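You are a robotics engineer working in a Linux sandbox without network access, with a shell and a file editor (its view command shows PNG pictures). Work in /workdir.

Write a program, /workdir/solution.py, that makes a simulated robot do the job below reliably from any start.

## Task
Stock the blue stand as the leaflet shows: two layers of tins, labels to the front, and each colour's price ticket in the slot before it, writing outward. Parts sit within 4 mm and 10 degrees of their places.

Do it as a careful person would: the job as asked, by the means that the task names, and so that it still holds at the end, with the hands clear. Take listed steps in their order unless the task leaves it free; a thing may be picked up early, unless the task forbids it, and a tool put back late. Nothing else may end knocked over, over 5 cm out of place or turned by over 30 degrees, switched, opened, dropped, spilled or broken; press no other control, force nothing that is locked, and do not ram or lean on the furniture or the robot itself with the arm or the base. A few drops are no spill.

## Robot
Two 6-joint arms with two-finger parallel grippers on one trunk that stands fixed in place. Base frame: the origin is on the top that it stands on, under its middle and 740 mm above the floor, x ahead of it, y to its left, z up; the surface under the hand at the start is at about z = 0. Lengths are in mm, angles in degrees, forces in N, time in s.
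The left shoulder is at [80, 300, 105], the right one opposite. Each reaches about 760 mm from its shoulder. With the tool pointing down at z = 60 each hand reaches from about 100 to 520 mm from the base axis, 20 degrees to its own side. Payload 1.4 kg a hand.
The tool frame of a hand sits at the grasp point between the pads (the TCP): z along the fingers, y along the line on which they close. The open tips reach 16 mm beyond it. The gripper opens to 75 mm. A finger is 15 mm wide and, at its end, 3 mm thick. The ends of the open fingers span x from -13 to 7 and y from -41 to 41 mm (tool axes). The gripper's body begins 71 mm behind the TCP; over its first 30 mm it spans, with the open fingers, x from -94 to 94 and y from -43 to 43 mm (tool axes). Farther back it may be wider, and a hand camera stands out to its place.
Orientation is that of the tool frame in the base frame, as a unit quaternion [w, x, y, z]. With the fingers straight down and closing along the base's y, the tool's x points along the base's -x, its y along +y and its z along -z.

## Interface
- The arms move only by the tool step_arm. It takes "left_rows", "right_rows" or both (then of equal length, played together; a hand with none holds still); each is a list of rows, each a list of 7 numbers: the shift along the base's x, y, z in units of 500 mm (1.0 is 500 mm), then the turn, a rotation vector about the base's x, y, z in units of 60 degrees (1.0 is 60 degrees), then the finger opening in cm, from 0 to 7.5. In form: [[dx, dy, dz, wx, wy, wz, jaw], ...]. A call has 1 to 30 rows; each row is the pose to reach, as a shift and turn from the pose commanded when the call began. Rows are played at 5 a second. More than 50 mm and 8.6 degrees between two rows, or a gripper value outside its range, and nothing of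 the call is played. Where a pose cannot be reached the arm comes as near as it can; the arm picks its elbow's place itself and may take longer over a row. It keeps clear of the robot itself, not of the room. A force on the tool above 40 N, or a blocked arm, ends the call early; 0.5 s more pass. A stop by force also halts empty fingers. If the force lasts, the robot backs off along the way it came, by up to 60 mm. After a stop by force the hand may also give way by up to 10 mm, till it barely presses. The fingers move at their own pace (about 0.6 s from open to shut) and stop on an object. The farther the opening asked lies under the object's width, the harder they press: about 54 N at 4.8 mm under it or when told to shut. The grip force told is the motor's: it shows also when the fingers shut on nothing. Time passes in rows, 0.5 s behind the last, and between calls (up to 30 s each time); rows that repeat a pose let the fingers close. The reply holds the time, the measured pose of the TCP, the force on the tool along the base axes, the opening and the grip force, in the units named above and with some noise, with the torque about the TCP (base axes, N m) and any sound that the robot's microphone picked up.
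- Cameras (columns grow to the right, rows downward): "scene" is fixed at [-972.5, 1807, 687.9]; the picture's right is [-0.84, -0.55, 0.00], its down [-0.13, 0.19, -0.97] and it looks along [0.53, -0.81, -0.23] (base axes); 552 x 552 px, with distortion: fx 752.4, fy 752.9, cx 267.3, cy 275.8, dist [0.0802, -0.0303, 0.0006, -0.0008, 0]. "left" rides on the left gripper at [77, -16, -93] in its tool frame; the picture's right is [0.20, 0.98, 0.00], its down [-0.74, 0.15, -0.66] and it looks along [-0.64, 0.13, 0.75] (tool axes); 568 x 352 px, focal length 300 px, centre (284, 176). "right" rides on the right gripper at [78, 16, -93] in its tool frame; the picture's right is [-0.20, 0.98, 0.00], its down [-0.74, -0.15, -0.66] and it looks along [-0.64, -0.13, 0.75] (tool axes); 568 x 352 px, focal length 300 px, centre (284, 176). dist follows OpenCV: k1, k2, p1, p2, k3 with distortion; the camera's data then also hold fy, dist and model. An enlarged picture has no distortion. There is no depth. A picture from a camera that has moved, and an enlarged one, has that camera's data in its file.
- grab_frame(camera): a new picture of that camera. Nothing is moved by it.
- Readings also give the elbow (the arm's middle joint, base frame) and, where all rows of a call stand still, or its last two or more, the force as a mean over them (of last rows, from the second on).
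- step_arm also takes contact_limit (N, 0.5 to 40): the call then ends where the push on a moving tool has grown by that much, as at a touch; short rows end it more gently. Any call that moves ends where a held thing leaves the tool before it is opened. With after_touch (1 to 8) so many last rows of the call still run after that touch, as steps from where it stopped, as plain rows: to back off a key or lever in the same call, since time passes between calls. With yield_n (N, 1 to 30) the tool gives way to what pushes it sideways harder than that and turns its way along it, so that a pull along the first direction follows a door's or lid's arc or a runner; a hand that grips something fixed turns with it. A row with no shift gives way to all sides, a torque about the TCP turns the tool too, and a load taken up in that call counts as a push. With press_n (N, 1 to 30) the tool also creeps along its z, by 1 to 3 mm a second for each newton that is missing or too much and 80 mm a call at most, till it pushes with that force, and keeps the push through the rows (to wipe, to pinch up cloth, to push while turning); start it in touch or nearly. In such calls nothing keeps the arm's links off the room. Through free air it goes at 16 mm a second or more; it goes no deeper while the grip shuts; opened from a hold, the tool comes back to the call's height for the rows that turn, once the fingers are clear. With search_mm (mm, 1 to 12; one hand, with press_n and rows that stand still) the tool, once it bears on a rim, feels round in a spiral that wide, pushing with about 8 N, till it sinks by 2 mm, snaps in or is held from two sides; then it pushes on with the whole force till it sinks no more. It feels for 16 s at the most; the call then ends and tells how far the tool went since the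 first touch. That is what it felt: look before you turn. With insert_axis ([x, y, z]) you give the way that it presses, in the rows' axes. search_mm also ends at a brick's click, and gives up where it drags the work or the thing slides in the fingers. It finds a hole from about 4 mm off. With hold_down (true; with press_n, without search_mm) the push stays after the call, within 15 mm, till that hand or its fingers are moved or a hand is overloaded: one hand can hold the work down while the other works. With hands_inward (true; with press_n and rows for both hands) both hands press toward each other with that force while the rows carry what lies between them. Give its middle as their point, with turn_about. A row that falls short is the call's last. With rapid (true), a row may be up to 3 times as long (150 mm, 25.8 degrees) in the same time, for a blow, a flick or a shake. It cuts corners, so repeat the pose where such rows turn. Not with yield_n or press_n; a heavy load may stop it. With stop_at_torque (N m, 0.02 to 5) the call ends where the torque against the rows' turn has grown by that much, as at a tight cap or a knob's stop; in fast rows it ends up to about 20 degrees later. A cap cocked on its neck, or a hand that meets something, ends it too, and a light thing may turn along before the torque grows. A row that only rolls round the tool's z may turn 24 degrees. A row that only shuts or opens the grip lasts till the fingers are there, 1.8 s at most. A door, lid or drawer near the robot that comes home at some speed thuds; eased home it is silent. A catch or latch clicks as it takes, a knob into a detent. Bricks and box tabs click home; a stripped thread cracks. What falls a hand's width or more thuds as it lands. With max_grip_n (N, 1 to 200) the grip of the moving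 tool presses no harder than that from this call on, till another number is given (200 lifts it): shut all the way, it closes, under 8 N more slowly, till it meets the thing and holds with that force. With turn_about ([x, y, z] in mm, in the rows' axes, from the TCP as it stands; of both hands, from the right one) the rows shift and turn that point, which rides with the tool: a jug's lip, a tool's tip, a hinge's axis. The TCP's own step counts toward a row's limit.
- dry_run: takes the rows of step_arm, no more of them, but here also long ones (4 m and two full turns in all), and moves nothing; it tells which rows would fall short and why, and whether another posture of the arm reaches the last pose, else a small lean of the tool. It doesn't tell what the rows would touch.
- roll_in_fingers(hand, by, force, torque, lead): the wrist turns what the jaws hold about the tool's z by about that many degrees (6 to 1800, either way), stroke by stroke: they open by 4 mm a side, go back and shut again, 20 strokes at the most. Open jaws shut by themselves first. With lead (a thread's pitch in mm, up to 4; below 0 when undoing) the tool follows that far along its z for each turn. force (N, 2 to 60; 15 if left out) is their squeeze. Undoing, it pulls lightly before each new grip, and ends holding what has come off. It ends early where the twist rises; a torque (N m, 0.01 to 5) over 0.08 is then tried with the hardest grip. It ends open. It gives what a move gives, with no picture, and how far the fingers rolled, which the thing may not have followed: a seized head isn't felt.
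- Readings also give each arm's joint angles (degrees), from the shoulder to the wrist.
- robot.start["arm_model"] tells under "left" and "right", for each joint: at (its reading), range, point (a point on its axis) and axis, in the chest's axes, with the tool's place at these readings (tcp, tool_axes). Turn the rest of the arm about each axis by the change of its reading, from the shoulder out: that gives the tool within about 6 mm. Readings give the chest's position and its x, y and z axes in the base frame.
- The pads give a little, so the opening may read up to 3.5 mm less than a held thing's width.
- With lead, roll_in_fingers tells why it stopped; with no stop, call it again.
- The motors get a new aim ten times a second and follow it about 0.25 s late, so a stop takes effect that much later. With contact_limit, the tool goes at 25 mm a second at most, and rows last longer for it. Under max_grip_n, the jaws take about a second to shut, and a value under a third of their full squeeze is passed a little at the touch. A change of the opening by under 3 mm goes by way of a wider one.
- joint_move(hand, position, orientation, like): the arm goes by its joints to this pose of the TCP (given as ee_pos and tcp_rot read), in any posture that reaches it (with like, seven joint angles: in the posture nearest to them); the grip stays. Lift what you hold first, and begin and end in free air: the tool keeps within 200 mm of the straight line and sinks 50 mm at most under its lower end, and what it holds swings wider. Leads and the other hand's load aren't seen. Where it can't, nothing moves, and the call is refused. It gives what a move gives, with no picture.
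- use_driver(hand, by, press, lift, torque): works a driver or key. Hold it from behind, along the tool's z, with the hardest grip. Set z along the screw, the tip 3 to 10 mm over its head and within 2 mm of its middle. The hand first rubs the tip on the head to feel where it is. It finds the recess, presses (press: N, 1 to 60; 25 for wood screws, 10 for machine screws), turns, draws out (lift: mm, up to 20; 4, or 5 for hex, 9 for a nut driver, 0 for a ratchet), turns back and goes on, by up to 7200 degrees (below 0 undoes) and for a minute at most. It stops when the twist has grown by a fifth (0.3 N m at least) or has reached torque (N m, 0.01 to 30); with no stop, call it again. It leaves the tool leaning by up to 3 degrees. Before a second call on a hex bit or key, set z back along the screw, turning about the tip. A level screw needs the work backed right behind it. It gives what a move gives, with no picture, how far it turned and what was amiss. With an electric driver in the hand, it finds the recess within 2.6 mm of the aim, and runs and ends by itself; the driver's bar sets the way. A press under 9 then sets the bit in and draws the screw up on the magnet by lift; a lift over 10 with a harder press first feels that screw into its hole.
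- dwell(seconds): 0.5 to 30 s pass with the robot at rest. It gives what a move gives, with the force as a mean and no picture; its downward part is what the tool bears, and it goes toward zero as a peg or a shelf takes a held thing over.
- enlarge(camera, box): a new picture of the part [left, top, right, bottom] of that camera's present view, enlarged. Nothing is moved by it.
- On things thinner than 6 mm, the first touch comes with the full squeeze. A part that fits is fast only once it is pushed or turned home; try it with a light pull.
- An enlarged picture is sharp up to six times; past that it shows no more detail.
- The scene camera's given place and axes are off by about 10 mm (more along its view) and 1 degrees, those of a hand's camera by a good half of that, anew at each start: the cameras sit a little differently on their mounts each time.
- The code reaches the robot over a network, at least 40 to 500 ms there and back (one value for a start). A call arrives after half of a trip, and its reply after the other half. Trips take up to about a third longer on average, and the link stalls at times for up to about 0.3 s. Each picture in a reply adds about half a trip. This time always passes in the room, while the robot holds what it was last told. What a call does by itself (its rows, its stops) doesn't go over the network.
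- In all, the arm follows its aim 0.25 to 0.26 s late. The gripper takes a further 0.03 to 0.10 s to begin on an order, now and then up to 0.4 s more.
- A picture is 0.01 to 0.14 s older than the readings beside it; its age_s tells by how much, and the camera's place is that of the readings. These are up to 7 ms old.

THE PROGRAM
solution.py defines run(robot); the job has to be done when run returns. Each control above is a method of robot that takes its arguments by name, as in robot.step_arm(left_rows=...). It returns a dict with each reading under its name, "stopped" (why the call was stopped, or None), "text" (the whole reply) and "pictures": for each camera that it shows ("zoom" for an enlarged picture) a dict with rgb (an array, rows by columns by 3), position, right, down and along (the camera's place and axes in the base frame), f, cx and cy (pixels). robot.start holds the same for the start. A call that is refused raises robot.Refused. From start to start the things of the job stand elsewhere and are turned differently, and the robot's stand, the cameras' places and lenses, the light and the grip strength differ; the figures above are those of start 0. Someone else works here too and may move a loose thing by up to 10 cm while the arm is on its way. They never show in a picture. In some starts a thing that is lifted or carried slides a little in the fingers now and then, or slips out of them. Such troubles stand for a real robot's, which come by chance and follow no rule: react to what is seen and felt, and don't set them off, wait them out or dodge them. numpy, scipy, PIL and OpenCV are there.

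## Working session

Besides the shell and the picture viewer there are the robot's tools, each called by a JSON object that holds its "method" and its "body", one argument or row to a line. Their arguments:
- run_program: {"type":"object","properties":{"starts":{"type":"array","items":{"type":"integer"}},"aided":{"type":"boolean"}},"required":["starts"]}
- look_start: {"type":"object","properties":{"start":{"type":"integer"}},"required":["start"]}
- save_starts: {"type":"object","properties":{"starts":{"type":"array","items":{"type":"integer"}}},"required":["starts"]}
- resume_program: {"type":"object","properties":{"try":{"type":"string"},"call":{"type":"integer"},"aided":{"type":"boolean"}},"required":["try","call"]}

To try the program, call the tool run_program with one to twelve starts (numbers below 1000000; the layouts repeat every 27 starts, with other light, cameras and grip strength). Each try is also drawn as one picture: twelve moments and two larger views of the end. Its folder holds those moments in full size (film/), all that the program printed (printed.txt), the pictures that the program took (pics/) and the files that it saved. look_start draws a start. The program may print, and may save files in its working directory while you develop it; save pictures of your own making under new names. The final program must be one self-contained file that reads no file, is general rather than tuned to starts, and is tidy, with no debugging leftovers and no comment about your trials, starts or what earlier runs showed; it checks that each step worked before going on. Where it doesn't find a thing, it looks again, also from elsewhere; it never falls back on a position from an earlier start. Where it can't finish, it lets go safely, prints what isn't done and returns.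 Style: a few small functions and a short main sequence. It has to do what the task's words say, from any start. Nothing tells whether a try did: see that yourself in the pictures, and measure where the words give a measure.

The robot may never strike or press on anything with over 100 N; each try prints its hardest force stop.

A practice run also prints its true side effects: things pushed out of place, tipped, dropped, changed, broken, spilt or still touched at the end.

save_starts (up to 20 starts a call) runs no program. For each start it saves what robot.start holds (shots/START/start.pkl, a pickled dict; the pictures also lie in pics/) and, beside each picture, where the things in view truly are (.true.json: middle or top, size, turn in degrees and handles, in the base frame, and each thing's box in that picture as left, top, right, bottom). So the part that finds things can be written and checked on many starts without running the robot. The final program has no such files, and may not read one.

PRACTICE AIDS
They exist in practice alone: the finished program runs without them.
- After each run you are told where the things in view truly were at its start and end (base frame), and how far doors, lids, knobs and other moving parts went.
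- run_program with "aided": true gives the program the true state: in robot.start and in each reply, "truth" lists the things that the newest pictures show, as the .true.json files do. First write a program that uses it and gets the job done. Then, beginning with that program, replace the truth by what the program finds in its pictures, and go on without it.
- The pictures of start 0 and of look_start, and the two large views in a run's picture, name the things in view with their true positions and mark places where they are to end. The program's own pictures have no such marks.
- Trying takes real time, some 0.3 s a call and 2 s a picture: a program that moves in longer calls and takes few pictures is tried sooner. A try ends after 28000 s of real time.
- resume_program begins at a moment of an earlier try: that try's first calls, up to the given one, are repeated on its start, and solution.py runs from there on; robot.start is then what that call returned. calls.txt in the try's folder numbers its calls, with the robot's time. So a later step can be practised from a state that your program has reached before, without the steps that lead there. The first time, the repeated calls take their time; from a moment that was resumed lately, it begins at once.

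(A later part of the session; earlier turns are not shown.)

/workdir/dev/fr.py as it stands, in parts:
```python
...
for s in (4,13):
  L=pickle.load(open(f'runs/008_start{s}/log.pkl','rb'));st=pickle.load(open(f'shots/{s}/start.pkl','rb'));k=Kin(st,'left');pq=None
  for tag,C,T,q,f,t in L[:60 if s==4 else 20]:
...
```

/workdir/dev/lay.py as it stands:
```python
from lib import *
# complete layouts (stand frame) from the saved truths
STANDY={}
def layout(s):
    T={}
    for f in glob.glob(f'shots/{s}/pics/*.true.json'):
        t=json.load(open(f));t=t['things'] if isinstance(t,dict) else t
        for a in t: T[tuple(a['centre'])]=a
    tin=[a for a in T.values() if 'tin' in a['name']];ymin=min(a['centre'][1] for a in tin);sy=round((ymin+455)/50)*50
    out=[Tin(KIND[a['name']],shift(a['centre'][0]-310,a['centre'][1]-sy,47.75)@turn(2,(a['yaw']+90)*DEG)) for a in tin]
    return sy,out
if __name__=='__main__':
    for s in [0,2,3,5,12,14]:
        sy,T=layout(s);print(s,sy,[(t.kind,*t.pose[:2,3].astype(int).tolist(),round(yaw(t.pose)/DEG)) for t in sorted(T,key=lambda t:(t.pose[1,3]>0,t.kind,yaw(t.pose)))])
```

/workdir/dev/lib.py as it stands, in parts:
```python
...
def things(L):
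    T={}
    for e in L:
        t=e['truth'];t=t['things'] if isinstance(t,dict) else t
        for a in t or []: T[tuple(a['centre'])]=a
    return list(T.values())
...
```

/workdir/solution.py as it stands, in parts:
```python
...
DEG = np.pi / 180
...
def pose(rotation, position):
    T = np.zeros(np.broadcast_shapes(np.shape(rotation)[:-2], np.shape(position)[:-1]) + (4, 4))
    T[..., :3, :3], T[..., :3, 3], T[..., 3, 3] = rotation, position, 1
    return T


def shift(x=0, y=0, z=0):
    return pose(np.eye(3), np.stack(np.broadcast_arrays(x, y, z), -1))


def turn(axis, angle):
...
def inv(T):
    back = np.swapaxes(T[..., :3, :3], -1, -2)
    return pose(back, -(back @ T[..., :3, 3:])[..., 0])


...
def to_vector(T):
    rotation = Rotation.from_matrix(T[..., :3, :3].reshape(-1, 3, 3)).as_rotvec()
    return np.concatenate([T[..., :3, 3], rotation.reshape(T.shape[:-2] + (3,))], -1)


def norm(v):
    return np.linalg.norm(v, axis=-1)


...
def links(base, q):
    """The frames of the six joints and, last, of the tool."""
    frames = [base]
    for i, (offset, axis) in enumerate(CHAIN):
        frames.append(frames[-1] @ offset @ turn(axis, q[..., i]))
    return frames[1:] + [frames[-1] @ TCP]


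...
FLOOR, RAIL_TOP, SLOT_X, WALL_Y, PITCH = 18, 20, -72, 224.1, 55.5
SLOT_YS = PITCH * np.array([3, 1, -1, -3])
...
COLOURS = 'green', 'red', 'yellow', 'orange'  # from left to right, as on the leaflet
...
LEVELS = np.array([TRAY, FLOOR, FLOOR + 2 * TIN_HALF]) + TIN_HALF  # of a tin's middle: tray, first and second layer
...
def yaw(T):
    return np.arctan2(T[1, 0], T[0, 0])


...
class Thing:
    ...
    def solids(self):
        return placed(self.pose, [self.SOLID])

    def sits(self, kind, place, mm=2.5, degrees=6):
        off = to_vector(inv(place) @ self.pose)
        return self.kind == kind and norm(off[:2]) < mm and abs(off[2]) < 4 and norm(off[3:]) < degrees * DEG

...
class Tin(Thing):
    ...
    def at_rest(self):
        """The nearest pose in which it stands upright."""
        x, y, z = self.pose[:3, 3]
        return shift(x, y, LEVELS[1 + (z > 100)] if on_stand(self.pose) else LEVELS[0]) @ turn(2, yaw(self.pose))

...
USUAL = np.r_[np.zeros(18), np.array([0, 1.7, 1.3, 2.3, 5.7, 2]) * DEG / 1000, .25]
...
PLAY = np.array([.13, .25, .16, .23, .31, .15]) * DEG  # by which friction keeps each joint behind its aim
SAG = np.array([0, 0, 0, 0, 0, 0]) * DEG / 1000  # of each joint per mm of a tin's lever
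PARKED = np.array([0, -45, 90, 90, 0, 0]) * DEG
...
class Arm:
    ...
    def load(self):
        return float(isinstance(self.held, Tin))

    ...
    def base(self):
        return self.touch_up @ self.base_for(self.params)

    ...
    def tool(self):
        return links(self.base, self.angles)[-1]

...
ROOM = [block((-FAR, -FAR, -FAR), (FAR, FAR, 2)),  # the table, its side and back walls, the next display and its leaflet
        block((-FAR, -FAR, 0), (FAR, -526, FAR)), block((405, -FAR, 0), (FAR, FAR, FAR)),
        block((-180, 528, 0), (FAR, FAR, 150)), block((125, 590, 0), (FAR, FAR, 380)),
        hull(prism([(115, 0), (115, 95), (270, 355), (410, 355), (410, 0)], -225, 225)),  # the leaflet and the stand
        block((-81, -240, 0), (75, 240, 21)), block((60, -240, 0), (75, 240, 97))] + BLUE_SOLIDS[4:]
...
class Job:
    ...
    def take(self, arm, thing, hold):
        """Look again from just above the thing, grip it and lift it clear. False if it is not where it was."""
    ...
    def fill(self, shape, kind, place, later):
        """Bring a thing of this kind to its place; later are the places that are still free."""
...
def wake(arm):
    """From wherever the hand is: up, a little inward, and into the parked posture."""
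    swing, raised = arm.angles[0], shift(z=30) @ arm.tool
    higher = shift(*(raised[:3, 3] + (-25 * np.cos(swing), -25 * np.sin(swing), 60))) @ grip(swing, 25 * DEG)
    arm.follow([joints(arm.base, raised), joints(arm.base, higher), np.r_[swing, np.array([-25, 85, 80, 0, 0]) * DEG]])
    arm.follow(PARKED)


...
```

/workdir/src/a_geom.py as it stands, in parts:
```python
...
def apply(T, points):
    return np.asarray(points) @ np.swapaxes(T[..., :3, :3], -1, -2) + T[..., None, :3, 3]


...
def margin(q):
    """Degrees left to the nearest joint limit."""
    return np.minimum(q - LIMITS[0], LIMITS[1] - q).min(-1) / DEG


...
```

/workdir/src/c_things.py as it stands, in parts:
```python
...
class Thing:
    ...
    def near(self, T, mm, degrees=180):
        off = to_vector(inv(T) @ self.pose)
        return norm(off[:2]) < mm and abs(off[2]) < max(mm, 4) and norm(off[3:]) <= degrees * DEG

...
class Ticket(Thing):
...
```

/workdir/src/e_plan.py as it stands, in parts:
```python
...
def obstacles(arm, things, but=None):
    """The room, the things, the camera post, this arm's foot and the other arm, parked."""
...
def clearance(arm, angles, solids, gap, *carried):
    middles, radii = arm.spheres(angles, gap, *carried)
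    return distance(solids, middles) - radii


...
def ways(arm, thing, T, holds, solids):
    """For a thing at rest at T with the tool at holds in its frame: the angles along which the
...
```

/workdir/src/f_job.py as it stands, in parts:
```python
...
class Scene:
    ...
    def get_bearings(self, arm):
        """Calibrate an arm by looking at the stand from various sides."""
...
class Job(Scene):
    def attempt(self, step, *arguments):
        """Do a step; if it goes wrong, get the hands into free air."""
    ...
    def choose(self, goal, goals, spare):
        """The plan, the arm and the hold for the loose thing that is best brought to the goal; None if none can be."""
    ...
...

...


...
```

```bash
            goal.tries += 1
            self.advance(goal, goals)

    def complete(self, goals):
        self.fill(goals)
        self.attempt(self.inspect, goals)
        self.fill(goals)

    def rest(self):
        """Put back what is still in a hand, and park the arms."""
        for arm in self.arms:
            if arm.held:
                self.attempt(self.leave, arm, Plan(self.arms, arm.held, arm.origin, [], self.things, 0))
        for arm in self.arms * 2:
            if not arm.parked:
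                self.attempt(travel, arm, PARKED, self.things)


def foot_miss(arm, T):
    return ((arm.held.pose - T) @ arm.held.FOOT)[:3, 3]


def set_down(arm, T, above):
    """Lower the held tin onto its place; if it lands beside it, lift it and allow for that."""
    allowance = np.zeros(3)
    for _ in range(4):
        arm.move(shift(*allowance) @ above @ T @ arm.hold, 5)
        arm.move(shift(*allowance - (0, 0, 1)) @ T @ arm.hold, 2.5, touching=True)
        miss = foot_miss(arm, T)
        if miss[2] > 4:
            raise Trouble('the tin does not get down')
        if norm(miss[:2]) < 1:
            return
        allowance[:2] -= .6 * miss[:2].clip(-2.5, 2.5)


def insert(arm, T, above):
    """Try the held ticket's foot in the slot; once it sinks, push it home."""
    allowance = np.zeros(3)
    for _ in range(8):
        arm.move(shift(*allowance) @ above @ T @ arm.hold, 4)
        arm.move(shift(*allowance - (0, 0, 10)) @ above @ T @ arm.hold, 2, touching=True)
        miss = foot_miss(arm, above @ T)
        if miss[2] < -7.5:
            arm.move(shift(z=-2) @ T @ arm.hold, 3, touching=True)
            if foot_miss(arm, T)[2] < 4:
                return
        allowance[:2] = RNG.normal(0, .5, 2) + .5 * (allowance - miss)[:2]
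    raise Trouble('the ticket does not go into its slot')


def wake(arm):
    """From wherever the hand is: up, a little inward, and into the parked posture."""
    swing, raised = arm.angles[0], shift(z=30) @ arm.tool
    higher = shift(*(raised[:3, 3] + (-25 * np.cos(swing), -25 * np.sin(swing), 60))) @ grip(swing, 25 * DEG)
    arm.follow([joints(arm.base, raised), joints(arm.base, higher), np.r_[swing, np.array([-25, 85, 80, 0, 0]) * DEG]])
    arm.follow(PARKED)


def farthest_first(goals, arms):
    """The places that only one arm reaches come first; those between the arms serve for handing over till then."""
    middle = np.mean([arm.base[1, 3] for arm in arms])
    return sorted(goals, key=lambda goal: -abs(goal.pose[1, 3] - middle))


def run(robot):
    job = Job(robot)
    lower, upper = ([Tin(k // 2, shift(0, (3.5 - k) * PITCH, z)) for k in range(8)] for z in LEVELS[1:])
    tickets = [Ticket(k, Ticket(k, shift(SLOT_X, y, Ticket.LEVEL)).at_rest()) for k, y in enumerate(SLOT_YS)]
    try:
        for arm in job.arms:
            wake(arm)
        for arm in job.arms:
            job.get_bearings(arm)
        for shape in Ticket, Tin:
            job.attempt(job.search, shape, 24)
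        job.complete(farthest_first(lower, job.arms))
        job.complete(farthest_first(upper, job.arms) + farthest_first(tickets, job.arms))
    except Trouble as trouble:
        print('stopped:', trouble)
    job.rest()
    for goal in job.missing(lower + upper + tickets):
        print('not done:', goal)
E
python3 - <<'E'
def sub(f,a,b):
    s=open(f).read();assert s.count(a)==1,(f,a,s.count(a));open(f,'w').write(s.replace(a,b))
f='/workdir/src/c_things.py'
s=open(f).read()
# read_tin and read_ticket become methods
a=s.index('def read_tin(');b=s.index('class Ticket(');s=s[:a]+s[b:]
a=s.index('def read_ticket(');b=s.index('def find_tickets(')
s=s[:b].rstrip()+'''

    def gripped(self, hold):
        """The pads lay the ticket flat between them."""
        across = np.sign(hold[0, 1]) * np.eye(3)[0]
        down = hold[:3, 2] * [0, 1, 1] / norm(hold[1:3, 2])
        return pose(np.c_[np.cross(across, down), across, down], hold[:3, 3] * [0, 1, 1])

    def read(self, picture, blockers):
        """This ticket, fitted and with its written face as its front. None if unclear."""
        if not self.fit(picture, self.pose, spread(6, 6, .7, .5, 1.5, 25), blockers, 50):
            return None
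        M = inv(picture.camera) @ self.pose
        eye, face = inv(M)[:3, 3], apply(M, grid([0], np.arange(-26, 27), np.arange(-2, 18)))
        colours = sample(picture.rgb, picture.pixels(face))
        ink = np.log(colours.sum(1) + 20).std()
        if (abs(eye[0]) < .3 * norm(eye) or not picture.unhidden(face, blockers, 3).all() or .11 < ink < .16
                or (kinds(colours, self.PALETTE) == self.kind).mean() < .4):
            return None
        return Ticket(self.kind, self.pose @ turn(2, np.pi * ((eye[0] > 0) == (ink > .14))))


'''+s[b:a].rstrip()+'\n'
s=s.replace('''                          tinted(pull[norm(over_rim[:, :2]) < 24], (0, .3, .7))])
''','''                          tinted(pull[norm(over_rim[:, :2]) < 24], (0, .3, .7))])

    def gripped(self, hold):
        """The pads bring the tin to their middle."""
        return hold @ shift(y=inv(hold)[1, 3])

    def read(self, picture, blockers):
        """The tin that stands here: its kind from the label's colour, its turn from the ring pull. None if unclear."""
        M = inv(picture.camera) @ self.pose
        points = wall(*grid(AROUND, np.arange(0, 39, 4)).T)
        points = apply(M, points[facing(points, inv(M)[:3, 3]) > .25])
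        points = points[picture.unhidden(points, blockers, 2)]
        if len(points) < 30 or picture.unhidden(apply(M, PULL[:, :3]), blockers).mean() < .85:
            return None
        votes = np.bincount(kinds(sample(picture.rgb, picture.pixels(points)), self.PALETTE) + 1, minlength=5)[1:]
        match = match_pull(picture, M)
        if votes.max() < max(.15 * len(points), .75 * votes.sum()) or match.max() < .35:
            return None
        tin = Tin(votes.argmax(), self.pose @ turn(2, AROUND[match.argmax()] - PULL_TURNS[votes.argmax()]))
        return tin if tin.fit(picture, tin.pose, spread(2, 2, 2, .4, .4, 3), blockers) else None
''')
open(f,'w').write(s)
f='/workdir/src/d_arm.py'
sub(f,'self.held, self.hold, self.origin, self.jaw, self.way_out = None, None, None, 75, []','''self.held, self.hold, self.origin = None, None, None  # the thing, the tool's pose in its frame, where it stood
        self.jaw, self.opening, self.way_out = 75, 75, []''')
sub(f,'''    def base_for(self''','''    @property
    def parked(self):
        return abs(self.angles - PARKED).max() < 8 * DEG

    def base_for(self''')
sub('/workdir/src/f_job.py','''            return_early = any(t.sits(goal) for t in self.things)
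            if return_early:
''','''            if not self.missing([goal]):
''')
E
cat > dev/w2.py <<'E'
# ticket finder on logged pictures
from tk import *
np.set_printoptions(precision=1,suppress=True)
R=[];FP=0;N=0
for d in sys.argv[1:]:
    L,S=opened(d);TT=tickets(S,standy(d))
    for n,e in S.items():
        if n<15 or n>int(os.environ.get('NMAX',200)): continue
        p=pic(e);th=[globals()[c](k,T) for c,k,T in e['things'] if c=='Tin']
        t0=time.time();G=[g for g in find_tickets(p) if not any(t.near(g.pose,45) for t in th)]
        for g in G:
            T=TT[g.kind];g0=g.pose;t=g.read(p,blockers(p,th));eye=(inv(T)@p.camera)[:3,3];true=norm((T-g0)[:3,3])<35
            if t or true: print(d[-3:],n,g.kind,'dist %d cos %.2f'%(norm(eye),eye[0]/norm(eye)),'guess',(g0-T)[:2,3],to_vector(inv(T)@t.pose)/np.repeat([1,DEG],3) if t else 'unread',np.round(Q[-1],2) if Q else '')
            else: FP+=1
        N+=1
print(N,'pictures',FP,'false patches')
E
cat >> dev/lib.py <<'E'
Q=[];_refine=refine
def refine(*a):
    r=_refine(*a);Q.append((r[2].sum(),r[2].mean()));return r
E
export OMP_NUM_THREADS=1; sed -i 's/^from tk import \*/from tk import *\nfrom lib import Q/' dev/w2.py; time python3 dev/w2.py runs/014_start{0,2,3,9}
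```

```text
rt0 20 2 dist 436 cos 0.71 guess [2.6 5.9] [ 1.4  0.5 -0.6  0.5  0.2 -1.8] [89.  1.]
rt0 25 2 dist 246 cos -0.13 guess [  5.7 -14.7] unread [34.   0.4]
rt0 27 1 dist 378 cos 0.57 guess [3.4 0. ] [ 0.6 -0.2 -0.7  0.4  0.7 -0.1] [93.  1.]
rt0 27 3 dist 403 cos 0.54 guess [-1.4 11.3] unread [93.  1.]
rt0 33 0 dist 366 cos -0.09 guess [-0.1  0.3] unread [96.  1.]
rt0 33 2 dist 376 cos -0.09 guess [-0.9  1.7] unread [94.  1.]
rt0 35 0 dist 270 cos -0.29 guess [-0.6 -1.8] unread [84.   0.9]
rt0 35 2 dist 262 cos -0.30 guess [-0.8 -0.7] unread [96.  1.]
rt0 35 3 dist 312 cos -0.25 guess [  5.8 -20.6] unread [46.   0.7]
rt0 38 1 dist 470 cos 0.50 guess [7.1 2.7] unread [46.   0.7]
rt0 53 0 dist 485 cos -0.31 guess [-0.  -7.3] unread [94.  1.]
rt0 53 2 dist 417 cos -0.36 guess [-1.  -7.5] [-0.9 -1.3 -0.1 -0.4  0.2 -0.7] [93.  1.]
rt0 120 0 dist 502 cos 0.20 guess [-0.6 34.5] unread [93.  1.]
rt0 168 0 dist 382 cos 0.48 guess [0.9 9.4] [ 2.   2.6 -0.1  0.4 -0.5 -1.1] [92.  1.]
rt0 168 3 dist 326 cos 0.56 guess [  4.9 -12.4] unread [53.  1.]
rt0 171 0 dist 336 cos 0.55 guess [ 1.9 13.1] [ 3.6  4.2 -0.1  0.6 -0.4 -1.7] [93.  1.]
rt0 171 2 dist 415 cos 0.44 guess [-0.2 32.9] unread [33.   0.3]
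rt0 171 3 dist 270 cos 0.68 guess [ 11.7 -10.9] unread [33.   0.3]
rt0 180 0 dist 386 cos 0.55 guess [ 1.9 11.6] [ 3.1  3.6 -0.1  0.5 -0.3 -1.6] [93.  1.]
rt0 180 2 dist 461 cos 0.46 guess [ 0.4 32.9] unread [31.   0.3]
rt0 180 3 dist 324 cos 0.65 guess [ 7.8 -5.8] unread [41.  1.]
rt0 182 1 dist 384 cos 0.74 guess [ 5.2 12. ] unread [88.  1.]
rt0 190 2 dist 204 cos 0.61 guess [-0.3  8.6] unread [81.  1.]
rt0 195 2 dist 255 cos 0.60 guess [  5.4 -13.5] unread [53.  1.]
rt0 198 0 dist 293 cos 0.25 guess [ 4.7 -8.7] unread [93.  1.]
rt0 198 1 dist 465 cos 0.16 guess [  9.5 -18.7] unread [39.   0.4]
rt0 198 3 dist 376 cos 0.19 guess [ 3.6 -6.7] unread [94.  1.]
rt2 18 2 dist 396 cos 0.55 guess [ 6.4 -2.7] unread [22.   0.2]
rt2 23 1 dist 441 cos 0.59 guess [3.5 2.1] [ 1.8  1.8 -0.2  0.4  0.2 -2.4] [80.  1.]
rt2 50 0 dist 262 cos -0.16 guess [ 2.3 16.1] unread [46.  1.]
rt2 50 1 dist 339 cos -0.13 guess [ -2.  -10.2] unread [91.  1.]
rt2 50 3 dist 286 cos -0.15 guess [-1.4 -5. ] unread [91.  1.]
rt2 52 0 dist 279 cos -0.16 guess [-1.5 -9.2] unread [59.  1.]
rt2 52 2 dist 325 cos -0.13 guess [ 2.9 19.8] unread [41.   0.5]
rt2 54 1 dist 417 cos 0.38 guess [ 1.9 -8.5] [ 1.7 -2.4 -0.1 -0.5  0.1  1.6] [82.   0.9]
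rt2 56 0 dist 367 cos -0.05 guess [-1.2 -7.4] unread [85.  1.]
rt2 56 2 dist 305 cos -0.06 guess [-0.7 -4.8] unread [96.  1.]
rt2 58 1 dist 361 cos 0.38 guess [ 1.6 -7.5] [ 1.3 -1.3 -0.2 -0.5  0.3  1.3] [88.   0.9]
rt2 61 0 dist 451 cos 0.04 guess [0.7 0.3] unread [63.  1.]
rt2 61 2 dist 457 cos 0.05 guess [0.2 1.7] unread [89.  1.]
rt2 63 1 dist 334 cos 0.05 guess [1.8 7.8] unread [46.   0.8]
rt2 65 0 dist 348 cos -0.37 guess [-1.   2.6] [ 0.   1.2 -0.5  0.3 -1.2  0. ] [91.  1.]
rt2 65 2 dist 376 cos -0.34 guess [-0.6  6.2] [-0.7  2.  -0.3  0.3  0.7  0.2] [90.  1.]
rt2 68 0 dist 479 cos 0.09 guess [ 0.4 -5. ] unread [84.  1.]
rt2 68 2 dist 447 cos 0.10 guess [-0.1 -0.1] unread [64.  1.]
rt2 75 2 dist 357 cos 0.33 guess [  0.5 -14.8] unread [15.   0.3]
rt2 77 2 dist 333 cos -0.34 guess [ -5.9 -24.8] unread [37.  1.]
rt2 155 2 dist 283 cos 0.27 guess [ -1.5 -13.3] unread [51.  1.]
rt2 158 2 dist 222 cos 0.42 guess [4.7 2.9] unread [51.  1.]
rt2 167 2 dist 267 cos 0.40 guess [ 2.7 -0.7] unread [45.  1.]
rt2 177 1 dist 399 cos 0.25 guess [  1.5 -11.2] unread [92.  1.]
rt2 177 3 dist 324 cos 0.30 guess [0.5 5.8] unread [63.  1.]
rt2 180 0 dist 195 cos 0.50 guess [ 1.4 14.7] unread [51.  1.]
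rt2 180 1 dist 356 cos 0.27 guess [  2.5 -19.2] unread [92.  1.]
rt2 180 3 dist 270 cos 0.36 guess [-2.5  0. ] [ 1.9 -3.5 -0.6 -0.7  0.1  1.3] [93.  1.]
rt2 186 0 dist 258 cos 0.49 guess [ 1.9 25. ] unread [14.   0.2]
rt2 186 1 dist 410 cos 0.30 guess [  3.  -16.2] unread [90.  1.]
rt2 186 3 dist 327 cos 0.38 guess [-1.  -3.2] [ 1.8 -3.1 -0.3 -0.6  0.4  1.3] [93.  1.]
rt2 188 0 dist 256 cos 0.48 guess [ 2.7 16.1] unread [47.  1.]
rt2 188 1 dist 399 cos 0.31 guess [  2.7 -13.6] unread [94.  1.]
rt2 188 3 dist 320 cos 0.39 guess [-1.1 -2.8] [ 1.8 -2.7 -0.4 -0.6  0.   1.2] [93.  1.]
rt2 194 1 dist 400 cos 0.25 guess [  1.3 -13.7] unread [93.  1.]
rt2 194 3 dist 328 cos 0.31 guess [-0.8 -3.9] unread [92.  1.]
rt2 197 0 dist 201 cos 0.50 guess [1. 7.] unread [57.  1.]
rt2 197 1 dist 353 cos 0.28 guess [  2.3 -15.4] unread [89.   0.9]
rt2 197 3 dist 269 cos 0.37 guess [-1.7 -1.5] [ 1.6 -2.6 -0.5 -0.8  0.1  1.2] [93.  1.]
rt3 15 1 dist 300 cos -0.40 guess [-1.   0.1] [ 0.9 -0.4 -0.8  0.  -1.3 -0.6] [93.  1.]
rt3 15 3 dist 302 cos -0.40 guess [-0.6  3.6] unread [67.  1.]
rt3 23 1 dist 394 cos -0.45 guess [ 3.4 17.5] unread [50.  1.]
rt3 25 1 dist 395 cos 0.49 guess [ 2.3 -1.7] [ 2.  -0.6 -0.5 -0.4  0.2  0.6] [92.  1.]
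rt3 25 3 dist 380 cos 0.51 guess [ 4.4 15.5] unread [16.   0.2]
rt3 34 1 dist 404 cos -0.01 guess [ 6.5 16.4] unread [55.   0.6]
rt3 52 1 dist 372 cos 0.06 guess [ 0.1 -4.5] unread [88.   0.9]
rt3 57 1 dist 369 cos 0.51 guess [ 1.6 -7.3] [ 2.6 -1.5 -0.2 -0.4 -0.1  1.4] [93.  1.]
rt3 57 3 dist 330 cos 0.58 guess [ 1.6 19.2] unread [48.  1.]
rt3 59 0 dist 502 cos 0.40 guess [ 0.7 -8.2] [ 1.9 -2.6  0.  -0.2 -0.1  1.5] [78.  1.]
rt3 62 1 dist 374 cos 0.11 guess [ 0.4 -4. ] unread [86.   0.9]
rt3 62 3 dist 351 cos 0.12 guess [-0.3 -2.7] unread [81.   0.9]
rt3 64 1 dist 394 cos 0.06 guess [ -4.7 -21.7] unread [81.   0.9]
rt3 67 2 dist 369 cos 0.44 guess [ 0.8 -3.4] [ 0.3  0.  -0.5 -0.3  0.5  0.4] [92.  1.]
rt3 70 1 dist 381 cos 0.06 guess [-0.6 -7.1] unread [40.   0.4]
rt3 77 2 dist 464 cos 0.60 guess [ 0.6 -7.6] unread [38.   0.6]
rt9 17 0 dist 263 cos 0.11 guess [1.1 5.3] unread [93.  1.]
rt9 17 2 dist 321 cos 0.09 guess [ 1.3 19.6] unread [25.   0.6]
rt9 17 3 dist 235 cos 0.12 guess [ 0.5 -4.3] unread [54.   0.9]
rt9 22 0 dist 346 cos 0.16 guess [1.5 9.1] unread [94.  1.]
rt9 22 2 dist 423 cos 0.13 guess [ 2.  21.7] unread [93.  1.]
rt9 24 1 dist 386 cos -0.00 guess [ 0.9 10.1] unread [87.  1.]
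rt9 24 3 dist 466 cos -0.00 guess [0.4 5. ] unread [87.   0.9]
rt9 41 1 dist 368 cos 0.06 guess [1.2 9.6] unread [81.   0.8]
rt9 41 3 dist 450 cos 0.05 guess [ 0.7 11.2] unread [53.   0.6]
rt9 50 0 dist 391 cos -0.11 guess [0.8 2. ] unread [95.  1.]
rt9 50 1 dist 341 cos -0.12 guess [ 0.5 -1.6] unread [96.  1.]
rt9 50 3 dist 353 cos -0.12 guess [ 0.3 -0.8] unread [91.  1.]
rt9 57 0 dist 384 cos -0.02 guess [ 0.7 12.8] unread [56.  1.]
rt9 60 1 dist 281 cos -0.36 guess [-0.3  6.1] unread [65.  1.]
rt9 72 2 dist 296 cos 0.44 guess [6.8 2.4] unread [65.  1.]
rt9 77 0 dist 361 cos 0.31 guess [ 2.5 -6.9] unread [53.  1.]
rt9 77 2 dist 314 cos 0.36 guess [ 1.6 -2.4] [ 1.  -0.3 -0.5 -0.4  0.4  0.8] [93.  1.]
rt9 92 0 dist 407 cos 0.25 guess [ 2.5 10.7] unread [94.  1.]
rt9 92 3 dist 332 cos 0.31 guess [2.2 9. ] unread [93.  1.]
rt9 94 0 dist 413 cos 0.29 guess [ 2.8 10.1] unread [93.  1.]
rt9 94 3 dist 338 cos 0.35 guess [2.  7.8] [ 1.8  3.2 -0.1  0.4  0.2 -0.8] [93.  1.]
rt9 97 0 dist 375 cos 0.32 guess [ 4.1 14.6] unread [82.   0.9]
rt9 97 1 dist 217 cos 0.55 guess [5.  7.2] unread [52.   0.9]
rt9 97 3 dist 290 cos 0.41 guess [2.7 8.4] [ 2.   2.8  0.   0.3  0.4 -1. ] [94.  1.]
rt9 106 0 dist 412 cos 0.34 guess [ 3.7 12.2] [ 2.5  5.6  0.1  0.5 -0.8 -1.3] [92.  1.]
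rt9 106 1 dist 265 cos 0.53 guess [ 2.4 -3.9] unread [60.  1.]
rt9 106 3 dist 332 cos 0.42 guess [2.6 8.1] [ 2.2  3.5 -0.1  0.5  0.3 -1.2] [93.  1.]
rt9 110 1 dist 258 cos 0.63 guess [ 0.8 16.9] unread [47.  1.]
rt9 141 2 dist 300 cos 0.38 guess [2.3 9.2] [ 1.7  2.6 -0.3  0.5 -0.5 -0.9] [93.  1.]
rt9 143 2 dist 254 cos 0.56 guess [ 3.4 10.7] [ 2.6  3.2 -0.4  0.8 -0.7 -1.5] [93.  1.]
rt9 152 2 dist 295 cos 0.54 guess [3.3 9.4] [ 2.3  2.3 -0.4  0.7 -0.6 -1.1] [93.  1.]
rt9 164 1 dist 374 cos 0.27 guess [  2.6 -10.6] unread [94.  1.]
rt9 166 1 dist 334 cos 0.29 guess [  5.5 -18.1] unread [94.  1.]
rt9 166 3 dist 248 cos 0.40 guess [-4.4  4.5] [ 2.1 -2.7 -0.7 -0.5  0.   1.2] [89.  1.]
rt9 174 1 dist 388 cos 0.30 guess [  4.9 -15.5] unread [94.  1.]
rt9 174 3 dist 306 cos 0.38 guess [-2. -1.] [ 1.8 -2.6 -0.4 -0.5  0.2  1.1] [87.  1.]
rt9 176 1 dist 379 cos 0.33 guess [  4.7 -13.6] [ 2.5 -4.3  0.1 -0.5  0.2  1.3] [94.  1.]
rt9 176 3 dist 301 cos 0.41 guess [-1.6 -1.3] [ 1.8 -2.2 -0.4 -0.6  0.   1.1] [93.  1.]
rt9 182 1 dist 378 cos 0.27 guess [  3.1 -10.7] unread [94.  1.]
rt9 182 3 dist 308 cos 0.33 guess [-1.7  9.8] unread [62.  1.]
rt9 185 1 dist 336 cos 0.30 guess [  5.1 -17. ] unread [94.  1.]
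rt9 185 3 dist 253 cos 0.40 guess [-2.  -1.9] [ 1.7 -2.5 -0.5 -0.7 -0.1  1.1] [93.  1.]
rt9 190 1 dist 383 cos 0.32 guess [  5.  -14.6] [ 2.6 -4.6  0.1 -0.5 -0.   1.2] [94.  1.]
rt9 190 3 dist 304 cos 0.40 guess [-1.5 -1.2] [ 1.8 -2.2 -0.4 -0.6 -0.1  1.1] [93.  1.]
179 pictures 23 false patches
real	0m33.907s
user	0m32.049s
sys	0m1.925s
```

```bash
cd /workdir && cat > dev/hooks.py <<'E'


# ---- development hooks
import pickle, time, traceback
np.set_printoptions(precision=1, suppress=True, linewidth=200)
LOG, NOW = [], dict(t=0, n=0, truth=None, job=None, q=(0, 0))
class Spy:
    def __init__(s, robot): s.r, s.start, s.Refused = robot, robot.start, robot.Refused
    def __getattr__(s, name):
        def call(**k):
            NOW['n'] += 1; o = getattr(s.r, name)(**k); NOW['t'] = o.get('t', NOW['t'])
            if name == 'grab_frame':
                t = o.get('truth'); NOW['truth'] = t['things'] if isinstance(t, dict) else t
            else: NOW['o'] = {a: b for a, b in o.items() if a not in ('pictures', 'truth')}
            if o.get('stopped'): say('STOP', o['stopped'])
            return o
        return call
SAY = open('say.txt', 'w')
def say(*a): _print('%4d %3d' % (NOW['t'], NOW['n']), *a, flush=True, file=SAY)
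_print = print
def print(*a): say('PRINT', *a); _print(*a)
def brief(T): return '(%.1f %.1f %.1f y%.1f t%.1f)' % (*T[:3, 3], yaw(T) / DEG, np.arccos(min(T[2, 2], 1)) / DEG)
def wrap(cls, name):
    def deco(g):
        f = getattr(cls, name); setattr(cls, name, lambda *a, **k: g(f, *a, **k))
    return deco
_refine, _foot_miss = refine, foot_miss
def refine(*a):
    r = _refine(*a); NOW['q'] = int(r[2].sum()), round(float(r[2].mean()), 2); return r
def foot_miss(arm, T):
    r = _foot_miss(arm, T); say('      miss', r, 'F', NOW['o'][arm.name + '_ft_force']); return r
@wrap(Scene, '__init__')
def _(f, s, robot): f(s, robot); NOW['job'] = s
@wrap(Arm, 'snap')
def _(f, s, things):
    n = len(s.sights); p = f(s, things); p.n = NOW['n']
    LOG.append(dict(e='snap', n=NOW['n'], t=NOW['t'], arm=s.name, reading=s.reading, params=s.params, camera=p.camera, tool=s.tool, mount=s.mount, seat=s.seat, gap=s.gap, sight=s.sights[-1] if len(s.sights) > n else None,
                    touch=s.touch_up, held=s.held and s.held.kind, hold=s.hold, truth=NOW['truth'], things=[(type(t).__name__, t.kind, t.pose) for t in things]))
    return p
@wrap(Arm, 'play')
def _(f, s, aims, **k):
    before = s.reading, s.aim
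    try: return f(s, aims, **k)
    finally: LOG.append(dict(e='play', n=NOW['n'], arm=s.name, before=before, aims=aims, reading=s.reading, load=s.load, o=NOW.get('o'), tool=s.tool))
@wrap(Arm, 'settle')
def _(f, s, T, within):
    a = (s.tool - T)[:3, 3]
    try: f(s, T, within)
    finally: LOG.append(dict(e='settle', n=NOW['n'], before=a, after=(s.tool - T)[:3, 3], held=bool(s.held)))
@wrap(Thing, 'fit')
def _(f, s, picture, prior, cov, bl, least=25):
    NOW['q'] = 0, 0; r = f(s, picture, prior, cov, bl, least); s.q = NOW['q']
    LOG.append(dict(e='fit', n=picture.n, shape=type(s).__name__, kind=s.kind, prior=prior, pose=s.pose, ok=r, q=s.q, held=any(a.held is s for a in NOW['job'].arms), cov=cov, least=least))
    return r
@wrap(Job, 'take')
def _(f, s, arm, thing, hold):
    b = thing.pose
    try: f(s, arm, thing, hold)
    finally: say('take', arm.name[0], type(thing).__name__, COLOURS[thing.kind], brief(b), 'tilt %.0f' % (np.arcsin(-hold[2, 0]) / DEG), bool(arm.held), 'gap', arm.gap)
@wrap(Job, 'check_hold')
def _(f, s, arm):
    b = arm.hold; f(s, arm); say('   hold', to_vector(b @ inv(arm.hold)) / np.repeat([1, DEG], 3), arm.held.q, 'touch', (arm.tool - inv(arm.touch_up) @ arm.tool)[:3, 3])
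@wrap(Job, 'leave')
def _(f, s, arm, plan):
    t = arm.held; f(s, arm, plan); say('   left at', brief(t.pose), t.q, 'OK' if t.sits(type(t)(t.kind, plan.spots[0])) else 'MISS' if t.near(plan.spots[0], 12, 25) else 'relay', '' if t in s.things else 'LOST')
def counts(s): return [[sum(isinstance(t, c) and t.kind == k for t in s.things) for k in range(4)] for c in (Tin, Ticket)]
@wrap(Scene, 'get_bearings')
def _(f, s, arm):
    f(s, arm); say('bearings', arm.name, counts(s), arm.base[:3, 3], arm.params[7:12] / DEG, arm.params[12:15])
@wrap(Scene, 'search')
def _(f, s, shape, views):
    n = sum(e['e'] == 'snap' for e in LOG); f(s, shape, views); say('search', shape.__name__, sum(e['e'] == 'snap' for e in LOG) - n, 'views', counts(s))
@wrap(Scene, 'inspect')
def _(f, s, goals):
    n = sum(e['e'] == 'snap' for e in LOG); f(s, goals); say('inspect', sum(e['e'] == 'snap' for e in LOG) - n, 'views', [[round(float(norm((t.pose - g.pose)[:2, 3])), 1) for t in s.things if t.near(g.pose, 15)] for g in goals])
for _n, _c in (('take', Job), ('leave', Job), ('search', Scene), ('inspect', Scene)): getattr(_c, _n).__name__ = _n
_run = run
def run(robot):
    try: _run(Spy(robot))
    except Exception: say(traceback.format_exc()[-1500:]); _print(traceback.format_exc(limit=-1)[-150:])
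    say('cpu %.0f' % time.process_time()); pickle.dump(LOG, open('log.pkl', 'wb'))
E
cat > dev/only_tickets.py <<'E'


def run(robot):
    job = Job(robot)
    lower, upper = ([Tin(k // 2, shift(0, (3.5 - k) * PITCH, z)) for k in range(8)] for z in LEVELS[1:])
    tickets = [Ticket(k, Ticket(k, shift(SLOT_X, y, Ticket.LEVEL)).at_rest()) for k, y in enumerate(SLOT_YS)]
    try:
        for arm in job.arms: wake(arm)
        for arm in job.arms: job.get_bearings(arm)
        job.attempt(job.search, Ticket, 24)
        ROOM.extend(s for t in lower + upper for s in t.solids())
        job.complete(farthest_first(tickets, job.arms))
    except Trouble as trouble:
        print('stopped:', trouble)
    job.rest()
E
cat > dev/mk.sh <<'E'
cd /workdir; cat src/[a-z]_*.py > solution.py; [ "$1" = final ] || cat "$@" dev/hooks.py >> solution.py; python3 -m py_compile solution.py; rm -rf __pycache__; wc -l solution.py
E
cat > dev/fake.py <<'E'
# planner test without pictures: python3 dev/fake.py [t] starts...
from lay import *
TR=[(0,-84,-370,-35),(0,64,-454,-22),(1,-82,-287,-28),(1,-8,-328,-23),(1,-9,-412,69),(2,-84,-452,-21),(3,66,-286,33),(3,66,-370,50)]
TL=[(0,-59,445,22),(0,84,359,59),(1,-65,280,45),(2,84,275,-61),(2,9,319,-9),(2,89,441,4),(3,14,402,-17),(3,-62,364,14)]
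def full(s):
    sy,T=layout(s);out=[]
    for tp,sg in ((TR,-1),(TL,1)):
        tp=np.array(tp,float);A=[t for t in T if t.pose[1,3]*sg>0];z=np.array([complex(*t.pose[:2,3]) for t in A]);w=tp[:,1]+1j*tp[:,2];best=None
        for a in np.arange(-15,16,1.):
            r=np.exp(1j*a*DEG)
            for i in np.nonzero(tp[:,0]==A[0].kind)[0]:
                p=(w-w[i])*r+z[0];e=sum(abs(p[tp[:,0]==t.kind]-zz).min() for t,zz in zip(A,z))
                if best is None or e<best[0]: best=e,p,a
        out+=[Tin(int(k),shift(p.real,p.imag,47.75)@turn(2,(y+best[2])*DEG)) for (k,_,_,y),p in zip(tp,best[1])]
    A={tuple(a['centre']):a for f in glob.glob(f'shots/{s}/pics/*.true.json') for t in [json.load(open(f))] for a in (t['things'] if isinstance(t,dict) else t) if 'ticket' in a['name']}
    A=sorted(A.values(),key=lambda a:-a['centre'][1]);T=shift(A[0]['centre'][0]-310,A[0]['centre'][1]-sy,29)@turn(2,(A[0]['yaw']+90)*DEG)
    i=min(range(4),key=lambda i:abs(T[1,3]+(i-1.5)*100)) if norm(np.subtract(A[0]['centre'],A[-1]['centre']))<290 else 0
    return sy,out+[Ticket(k,T@shift(y=(i-j)*100)) for j,k in enumerate((1,3,0,2))]
class R: pass
def make(s,seed=0):
    rg=np.random.default_rng(s+100*seed);sy,tins=full(s);rb=R();rb.start=pickle.load(open(f'shots/{s}/start.pkl','rb'));job=Job(rb);job.things=tins;st=dict(rows=0,ops=[],minc=99)
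    for arm in job.arms:
        arm.params=USUAL.copy();arm.params[:2]=-5+rg.normal()*10,-sy-50+rg.normal()*7;arm.params[9:12]=rg.normal(size=3)*2.5*DEG;arm.sights=[1];arm.reading=arm.aim=PARKED
        def play(aims,arm=arm,**o):
            T=links(arm.nominal,np.vstack([arm.aim,aims]))[-1];d=to_vector(inv(T[:-1])@T[1:]);assert norm(d[:,:3]).max()<50 and norm(d[:,3:]).max()<8.6*DEG and len(aims)<=30,(norm(d[:,:3]).max(),norm(d[:,3:]).max()/DEG,len(aims))
            arm.reading=arm.aim=aims[-1];st['rows']+=len(aims)+4;arm.gap=max(arm.jaw,53 if not hasattr(job,'cur') else job.cur.WIDTH)
            if arm.held: arm.held.pose=arm.tool@inv(arm.hold)
        arm.play=play;arm.snap=lambda things:type('P',(),dict(hand=[],camera=np.eye(4)))
    job.discover=lambda *a:None;job.locate=lambda *a:None
    def search(*a): raise KeyError('no way')
    job.search=search;take=job.take;choose=job.choose
    def tk(arm,thing,hold):
        job.cur=thing;st['ops'].append('%s%s%d'%('grYO'[thing.kind],arm.name[0].upper(),round(np.arcsin(hold[:3,0]@[0,0,-1])/DEG)));return take(arm,thing,hold)
    def ch(goal,goals,spare):
        if spare<4: st['ops'].append('!')
        job.goal=goal;job.before=list(job.things);return choose(goal,goals,spare)
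    job.take=tk;job.choose=ch
    return job,st,sy
Thing.fit=lambda *a:True
PLAY*=0;SAG*=0
def goals():
    lower, upper = ([Tin(k // 2, shift(0, (3.5 - k) * PITCH, z)) for k in range(8)] for z in LEVELS[1:])
    return lower,upper,[Ticket(k, Ticket(k, shift(SLOT_X, y, Ticket.LEVEL)).at_rest()) for k, y in enumerate(SLOT_YS)]
if __name__=='__main__':
  only=sys.argv[1]=='t'
  for s in map(int,sys.argv[1+only:]):
    job,st,sy=make(s,int(os.environ.get('SEED',0)));t0=time.time();G=goals()
    if only: job.things=G[0]+G[1]+job.things[-4:]
    try:
        for g in G: job.fill(farthest_first(g,job.arms));st['ops'].append('|')
        r='ok'
    except (Trouble,KeyError) as e: r='FAIL %s %s'%(e,job.goal)
    print(s,sy,r,len(st['ops']),'%ds cpu %ds'%(st['rows']/5,time.time()-t0),' '.join(st['ops']),flush=True)
E
export OMP_NUM_THREADS=1; (python3 dev/fake.py t 0 1 2 3 4 5 6 8 9 10 11 12 13 > /tmp/f1.txt 2>&1 &) ; python3 dev/fake.py t 14 15 16 17 18 19 20 21 22 23 24 25 26; sleep 3; cat /tmp/f1.txt
```

```text
14 -50 FAIL 'no way' orange ticket at y -166, z 28 3 0s cpu 0s | | !
15 -150 FAIL 'no way' orange ticket at y -166, z 28 3 0s cpu 0s | | !
16 -150 FAIL 'no way' orange ticket at y -166, z 28 3 0s cpu 0s | | !
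17 -50 FAIL 'no way' orange ticket at y -166, z 28 3 0s cpu 0s | | !
18 -100 FAIL 'no way' orange ticket at y -166, z 28 3 0s cpu 0s | | !
19 -50 FAIL 'no way' orange ticket at y -166, z 28 3 0s cpu 0s | | !
20 -150 FAIL 'no way' orange ticket at y -166, z 28 3 0s cpu 0s | | !
21 -50 FAIL 'no way' orange ticket at y -166, z 28 3 0s cpu 0s | | !
22 -50 FAIL 'no way' orange ticket at y -166, z 28 3 0s cpu 0s | | !
23 -100 FAIL 'no way' orange ticket at y -166, z 28 3 0s cpu 0s | | !
24 -150 FAIL 'no way' orange ticket at y -166, z 28 3 0s cpu 0s | | !
25 50 FAIL 'no way' green ticket at y 166, z 28 3 0s cpu 0s | | !
0 -50 FAIL 'no way' orange ticket at y -166, z 28 3 0s cpu 0s | | !
1 -50 FAIL 'no way' orange ticket at y -166, z 28 3 0s cpu 0s | | !
2 -150 FAIL 'no way' orange ticket at y -166, z 28 3 0s cpu 0s | | !
3 50 FAIL 'no way' green ticket at y 166, z 28 3 0s cpu 0s | | !
4 -50 FAIL 'no way' orange ticket at y -166, z 28 3 0s cpu 0s | | !
5 50 FAIL 'no way' green ticket at y 166, z 28 3 0s cpu 0s | | !
6 -150 FAIL 'no way' orange ticket at y -166, z 28 3 0s cpu 0s | | !
8 -150 FAIL 'no way' orange ticket at y -166, z 28 3 0s cpu 0s | | !
9 -150 FAIL 'no way' orange ticket at y -166, z 28 3 0s cpu 0s | | !
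10 -50 FAIL 'no way' orange ticket at y -166, z 28 3 0s cpu 0s | | !
11 -50 FAIL 'no way' orange ticket at y -166, z 28 3 0s cpu 0s | | !
12 -150 FAIL 'no way' orange ticket at y -166, z 28 3 0s cpu 0s | | !
13 -100 FAIL 'no way' orange ticket at y -166, z 28 3 0s cpu 0s | | !Traceback (most recent call last):
  File "/workdir/dev/fake.py", line 50, in <module>
    for g in G: job.fill(farthest_first(g,job.arms));st['ops'].append('|')
                ~~~~~~~~^^^^^^^^^^^^^^^^^^^^^^^^^^^^
  File "/workdir/src/f_job.py", line 213, in fill
    self.advance(goal, goals)
    ~~~~~~~~~~~~^^^^^^^^^^^^^
  File "/workdir/src/f_job.py", line 199, in advance
    self.attempt(self.leave, arm, plan)
    ~~~~~~~~~~~~^^^^^^^^^^^^^^^^^^^^^^^
  File "/workdir/src/f_job.py", line 110, in attempt
    step(*arguments)
    ~~~~^^^^^^^^^^^^
  File "/workdir/src/f_job.py", line 167, in leave
    self.measure(picture, other, 60)
    ~~~~~~~~~~~~^^^^^^^^^^^^^^^^^^^^
  File "/workdir/src/f_job.py", line 69, in measure
    return thing.fit(picture, thing.at_rest(), thing.RESTING, blockers(picture, self.things, thing), least)
                                                              ~~~~~~~~^^^^^^^^^^^^^^^^^^^^^^^^^^^^^
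  File "/workdir/src/d_arm.py", line 216, in blockers
    near = [t for t in things if t is not but and norm(t.pose[:3, 3] - picture.camera[:3, 3]) < 600]
                                                                       ^^^^^^^^^^^^^^
AttributeError: 'NoneType' object has no attribute 'camera'
```

```bash
cd /workdir && sed -i 's/job.discover=lambda \*a:None;job.locate=lambda \*a:None/job.discover=job.locate=job.measure=lambda *a:None/' dev/fake.py && cat > dev/w3.py <<'E'
from fake import *
np.set_printoptions(precision=1,suppress=True,linewidth=200)
job,st,sy=make(int(sys.argv[1]));G=goals();job.things=G[0]+G[1]+job.things[-4:]
for t,T in ((job.things[-3],G[2][3].pose),(job.things[-3],job.things[-3].pose)):
  for arm in job.arms:
    solids=obstacles(arm,job.things,t);H=t.GRIPS.reshape(-1,4,4);e,l=ways(arm,t,T,H,solids)
    ce=clearance(arm,e,solids,18);cl=clearance(arm,l,solids,3,apply(inv(H),t.SKIN)[:,None]);cl[...,-9:]+=8
    print(arm.name,T[:3,3])
    for i in range(len(H)):
        if arm.margin(e[i,0])>-5: print(i//2,i%2,e[i,0]/DEG,arm.margin(e[i]),arm.margin(l[i]),ce[i].min(1),ce[i].argmin(1),cl[i].min(1),cl[i].argmin(1))
E
export OMP_NUM_THREADS=1; python3 dev/w3.py 0
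```

```text
left [ -73.5 -166.5   29. ]
2 0 [-74.1  57.9  23.6  76.5  -4.8  16.1] [  3.6  10.3   1.1 -20. ] [  5.5  12.9  12.   12.2 -13.9] [-45.9 -61.2 -61.2 -46. ] [4 4 4 4] [-41.7 -54.9 -54.9 -43.  -42.6] [5 4 4 4 4]
3 0 [-73.1  56.4  26.3  74.6  -1.2  17.4] [ 6.3 12.5  4.1 10.3] [14.4  9.   7.9  8.3  3.8] [-47.3 -55.8 -55.8 -32.4] [4 4 4 4] [-46.2 -56.3 -56.3 -44.3 -32.2] [4 4 4 4 4]
4 0 [-72.1  55.2  28.3  73.2   2.4  18.2] [ 8.3  2.8  6.3 10.7] [10.4  4.2  2.9  3.7 13.2] [-48.3 -59.4 -50.7 -23.6] [4 4 4 4] [-48.2 -58.1 -58.1 -46.2 -21.9] [4 4 4 4 4]
5 0 [-71.   45.8  47.2  57.3   6.1  18.5] [27.2 24.  18.  26.8] [27.2 23.4 22.6 13.   9.8] [-35.9 -35.9 -35.9   3.9] [4 4 4 4] [-35.9 -35.9 -35.9 -36.2 -24.3] [4 4 4 4 4]
6 0 [-69.8  37.1  66.   37.8   9.9  18.2] [46.  43.7 39.6 49. ] [46.  43.3 42.8 36.6 27.1] [-1.7 -1.7 -1.7 17.2] [ 4  4  4 46] [ -1.7  -1.7  -1.7  -1.9 -12.6] [ 4  4  4  4 18]
right [ -73.5 -166.5   29. ]
0 0 [ -8.4 -20.6 131.8  67.8 -20.4  81.1] [23.2 26.  23.7 10.8] [23.2 26.5 27.  17.   4.8] [ 6.7 12.9 12.9 29.3] [22 44 44 44] [ 2.  11.  13.4 17.1 37. ] [52 52 44  4 44]
0 1 [ 46.8   1.2 114.7  76.5  16.4 -40.7] [25.2 21.5 15.9  5.1] [25.2 20.7 20.  10.1  2.8] [-27.3 -27.3 -24.1  15.2] [ 4  4  4 40] [-27.3 -26.7 -26.7  -2.6  49.9] [ 4  4  4  4 40]
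1 0 [  0.8 -23.8 130.2  69.5  -9.9  90.8] [24.1 24.1 22.5 11.6] [24.1 24.1 24.1 16.1  4.5] [-21.1 -13.6   9.4  18.3] [ 4  4  4 44] [-21.1 -10.6  -7.6  19.3  34.4] [ 4  4  4 44 44]
1 1 [ 42.4  -7.1 118.3  72.6  10.1 -47. ] [29.1 25.3 19.7  9.7] [29.1 24.5 23.8 13.8  2.5] [-25.8 -22.7   0.3  17.2] [ 4  4  4 43] [-25.8 -19.7 -16.7  19.3  34.4] [ 4  4  4 46 46]
2 0 [ 10.7 -23.9 127.8  72.1   0.7 100.7] [14.1 14.1 14.1 10.2] [14.1 14.1 14.1 13.4  2.5] [-18.7  -3.7  13.9  19.2] [ 4  4 44 44] [-18.7  -0.7   2.3  23.6  38. ] [ 4  4  4 44 44]
2 1 [ 36.5 -14.5 121.7  69.5   2.4 -53.6] [32.2 28.4 22.8 12.9] [32.2 27.6 26.9 16.9  5.9] [-19.5  -4.5  11.7  17. ] [ 4  4 40 40] [-19.5  -1.5   1.5  21.4  37.9] [ 4  4  4 40 40]
3 0 [ 20.6 -21.  124.9  75.9  10.8 110.9] [3.9 3.9 3.9 0.2] [3.9 3.9 3.9 2.7 3.1] [-17.9  -2.9  10.3  35.1] [ 4  4 41 40] [-17.9   0.1   3.1  19.9  44.3] [ 4  4  4 41 34]
3 1 [ 29.1 -20.5 124.8  67.4  -6.8 -60.8] [30.2 30.5 24.9 14.2] [30.2 29.7 29.  19.2  8.4] [-8.6  6.4 10.3 17.8] [ 4  4 43 46] [-8.6  9.4 10.7 19.9 40.2] [ 4  4 43 43 46]
4 1 [ 20.2 -24.6 127.3  66.4 -17.4 -68.8] [27.7 30.8 25.9 12.8] [27.7 30.7 30.  20.2  9.5] [-5.9  9.1 11.9 19.6] [ 4  4 46 46] [-5.9 11.  12.3 21.5 36.5] [ 4 52 46 46 46]
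5 1 [ 10.4 -25.9 129.2  66.9 -28.7 -78.2] [25.8 28.8 25.4  8.2] [25.8 29.4 29.4 19.4  8.6] [-12.4   2.6  11.2  21.8] [ 4  4 46 43] [-12.4   5.6   8.6  20.8  35.3] [ 4  4  4 46 46]
6 1 [  0.4 -23.8 130.3  69.2 -40.  -89.5] [24.7 27.6 22.8  1.6] [24.7 27.7 26.9 16.4  4.8] [-19.8 -13.8   9.2  33.5] [ 4  4  4 34] [-19.8 -10.8  -7.8  20.9  38.5] [ 4  4  4 43 46]
left [-185.1   82.9   29. ]
0 0 [-75.4  31.   76.2  92.8   1.1  -3.1] [8.9 5.9 4.  4.8] [8.9 5.3 4.6 2.7 4.9] [ 7.5 13.7 10.9  6.2] [ 6 50  1  1] [ 2.  11.  13.7  6.5 14. ] [52 52 50  1  2]
1 0 [-75.6  21.7  85.6  82.6   0.6  -3.5] [19.1 15.9 10.9  3.8] [19.1 15.2 14.6  6.1  5.2] [4.5 4.8 7.6 8.2] [1 1 1 1] [ 2.   5.2  5.6  9.2 13.2] [52  1  1  1  2]
2 0 [-75.9  12.5  95.1  72.4  -0.   -3.9] [29.3 26.  20.9 11.6] [29.3 25.3 24.7 15.9  5.7] [ 9.5 12.9 12.5 12.2] [6 2 2 2] [ 2.  11.  12.8 12.3 12.4] [52 52  2  2  2]
3 0 [-76.3   3.4 104.7  62.   -0.8  -4.3] [39.7 36.2 30.9 21.6] [39.7 35.6 34.9 25.9 15.7] [ 3.5  4.8  6.4 10.9] [2 2 2 3] [2.  5.1 5.3 7.2 7. ] [52  2  2  2  2]
4 0 [-76.8  -5.6 114.3  51.4  -1.6  -4.5] [40.7 43.3 41.1 30.4] [40.7 43.9 44.4 36.  25.8] [ 3.1  3.1  3.1 -5. ] [3 3 3 3] [2.  3.1 3.1 3.1 3.1] [52  3  3  3  3]
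5 0 [-77.4 -14.4 124.   40.5  -2.7  -4.7] [31.  33.8 38.2 38.2] [31.  34.3 34.9 42.8 36.1] [2.7 2.7 2.7 2.6] [3 3 3 5] [2.  2.7 2.7 2.7 2.7] [52  3  3  3  3]
6 0 [-78.2 -22.8 133.7  29.3  -4.   -4.8] [21.3 24.1 28.7 32.1] [21.3 24.7 25.3 33.3 43.6] [-0.7  3.9  3.9  0.4] [50  5  5  4] [-0.7  3.9  3.9  3.9  3.9] [50  5  5  5  5]
right [-185.1   82.9   29. ]
0 1 [ 85.8  41.2  59.3  98.1   7.4 -21. ] [3.6 4.3 3.1 5.4] [3.6 4.1 3.4 2.9 4. ] [-24.5 -25.9 -27.4 -35.4] [1 1 1 1] [-24.5 -26.3 -26.3 -29.8 -30.6] [1 1 1 1 3]
1 1 [ 84.3  32.   70.3  86.9   4.  -23.4] [14.8 11.7  6.8  3.3] [14.8 11.1 10.5  5.9  3.2] [-21.  -21.2 -21.3 -26.3] [1 1 1 1] [-21.  -21.2 -21.2 -23.4 -19.5] [1 1 1 1 2]
2 1 [ 82.6  23.2  80.9  75.9  -0.  -25.4] [25.8 22.6 17.6  8.3] [25.8 21.9 21.3 12.7  6.1] [-9.8 -7.8 -7.9 -7.9] [1 1 2 2] [ -9.8  -7.8  -7.8  -7.9 -10.3] [1 2 2 2 2]
3 1 [ 80.4  15.   91.   65.1  -4.6 -27.2] [36.6 33.3 28.2 19.4] [36.6 32.6 32.  23.3 12.9] [-3.2 -3.4 -3.6 -1.2] [2 2 2 2] [-3.2 -3.4 -3.5 -3.7 -3.6] [2 2 2 2 2]
4 1 [ 77.9   7.4 100.8  54.3  -9.9 -28.6] [47.4 44.  38.7 29.2] [47.4 43.3 42.6 33.8 23.5] [ 0.1 -0.2 -0.5 12.2] [2 2 2 2] [ 0.1 -0.2 -0.3 -0.7 -0.7] [2 2 2 2 2]
5 1 [ 75.    0.7 110.3  43.2 -15.8 -29.3] [44.7 47.2 49.5 37.8] [44.7 47.7 48.2 44.4 34.1] [10.2 13.4 13.4 25.6] [ 7 38 38 38] [ 2.  11.  13.4 13.4 13.4] [52 52 38 38 38]
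6 1 [ 71.7  -5.  119.6  31.3 -22.3 -29.3] [35.4 37.8 41.8 44.3] [35.4 38.3 38.8 46.  45.1] [-0.7 14.3 19.7 32.9] [50 50 38  3] [-0.7 11.  14.  19.7 19.7] [50 52 52 38 38]
```

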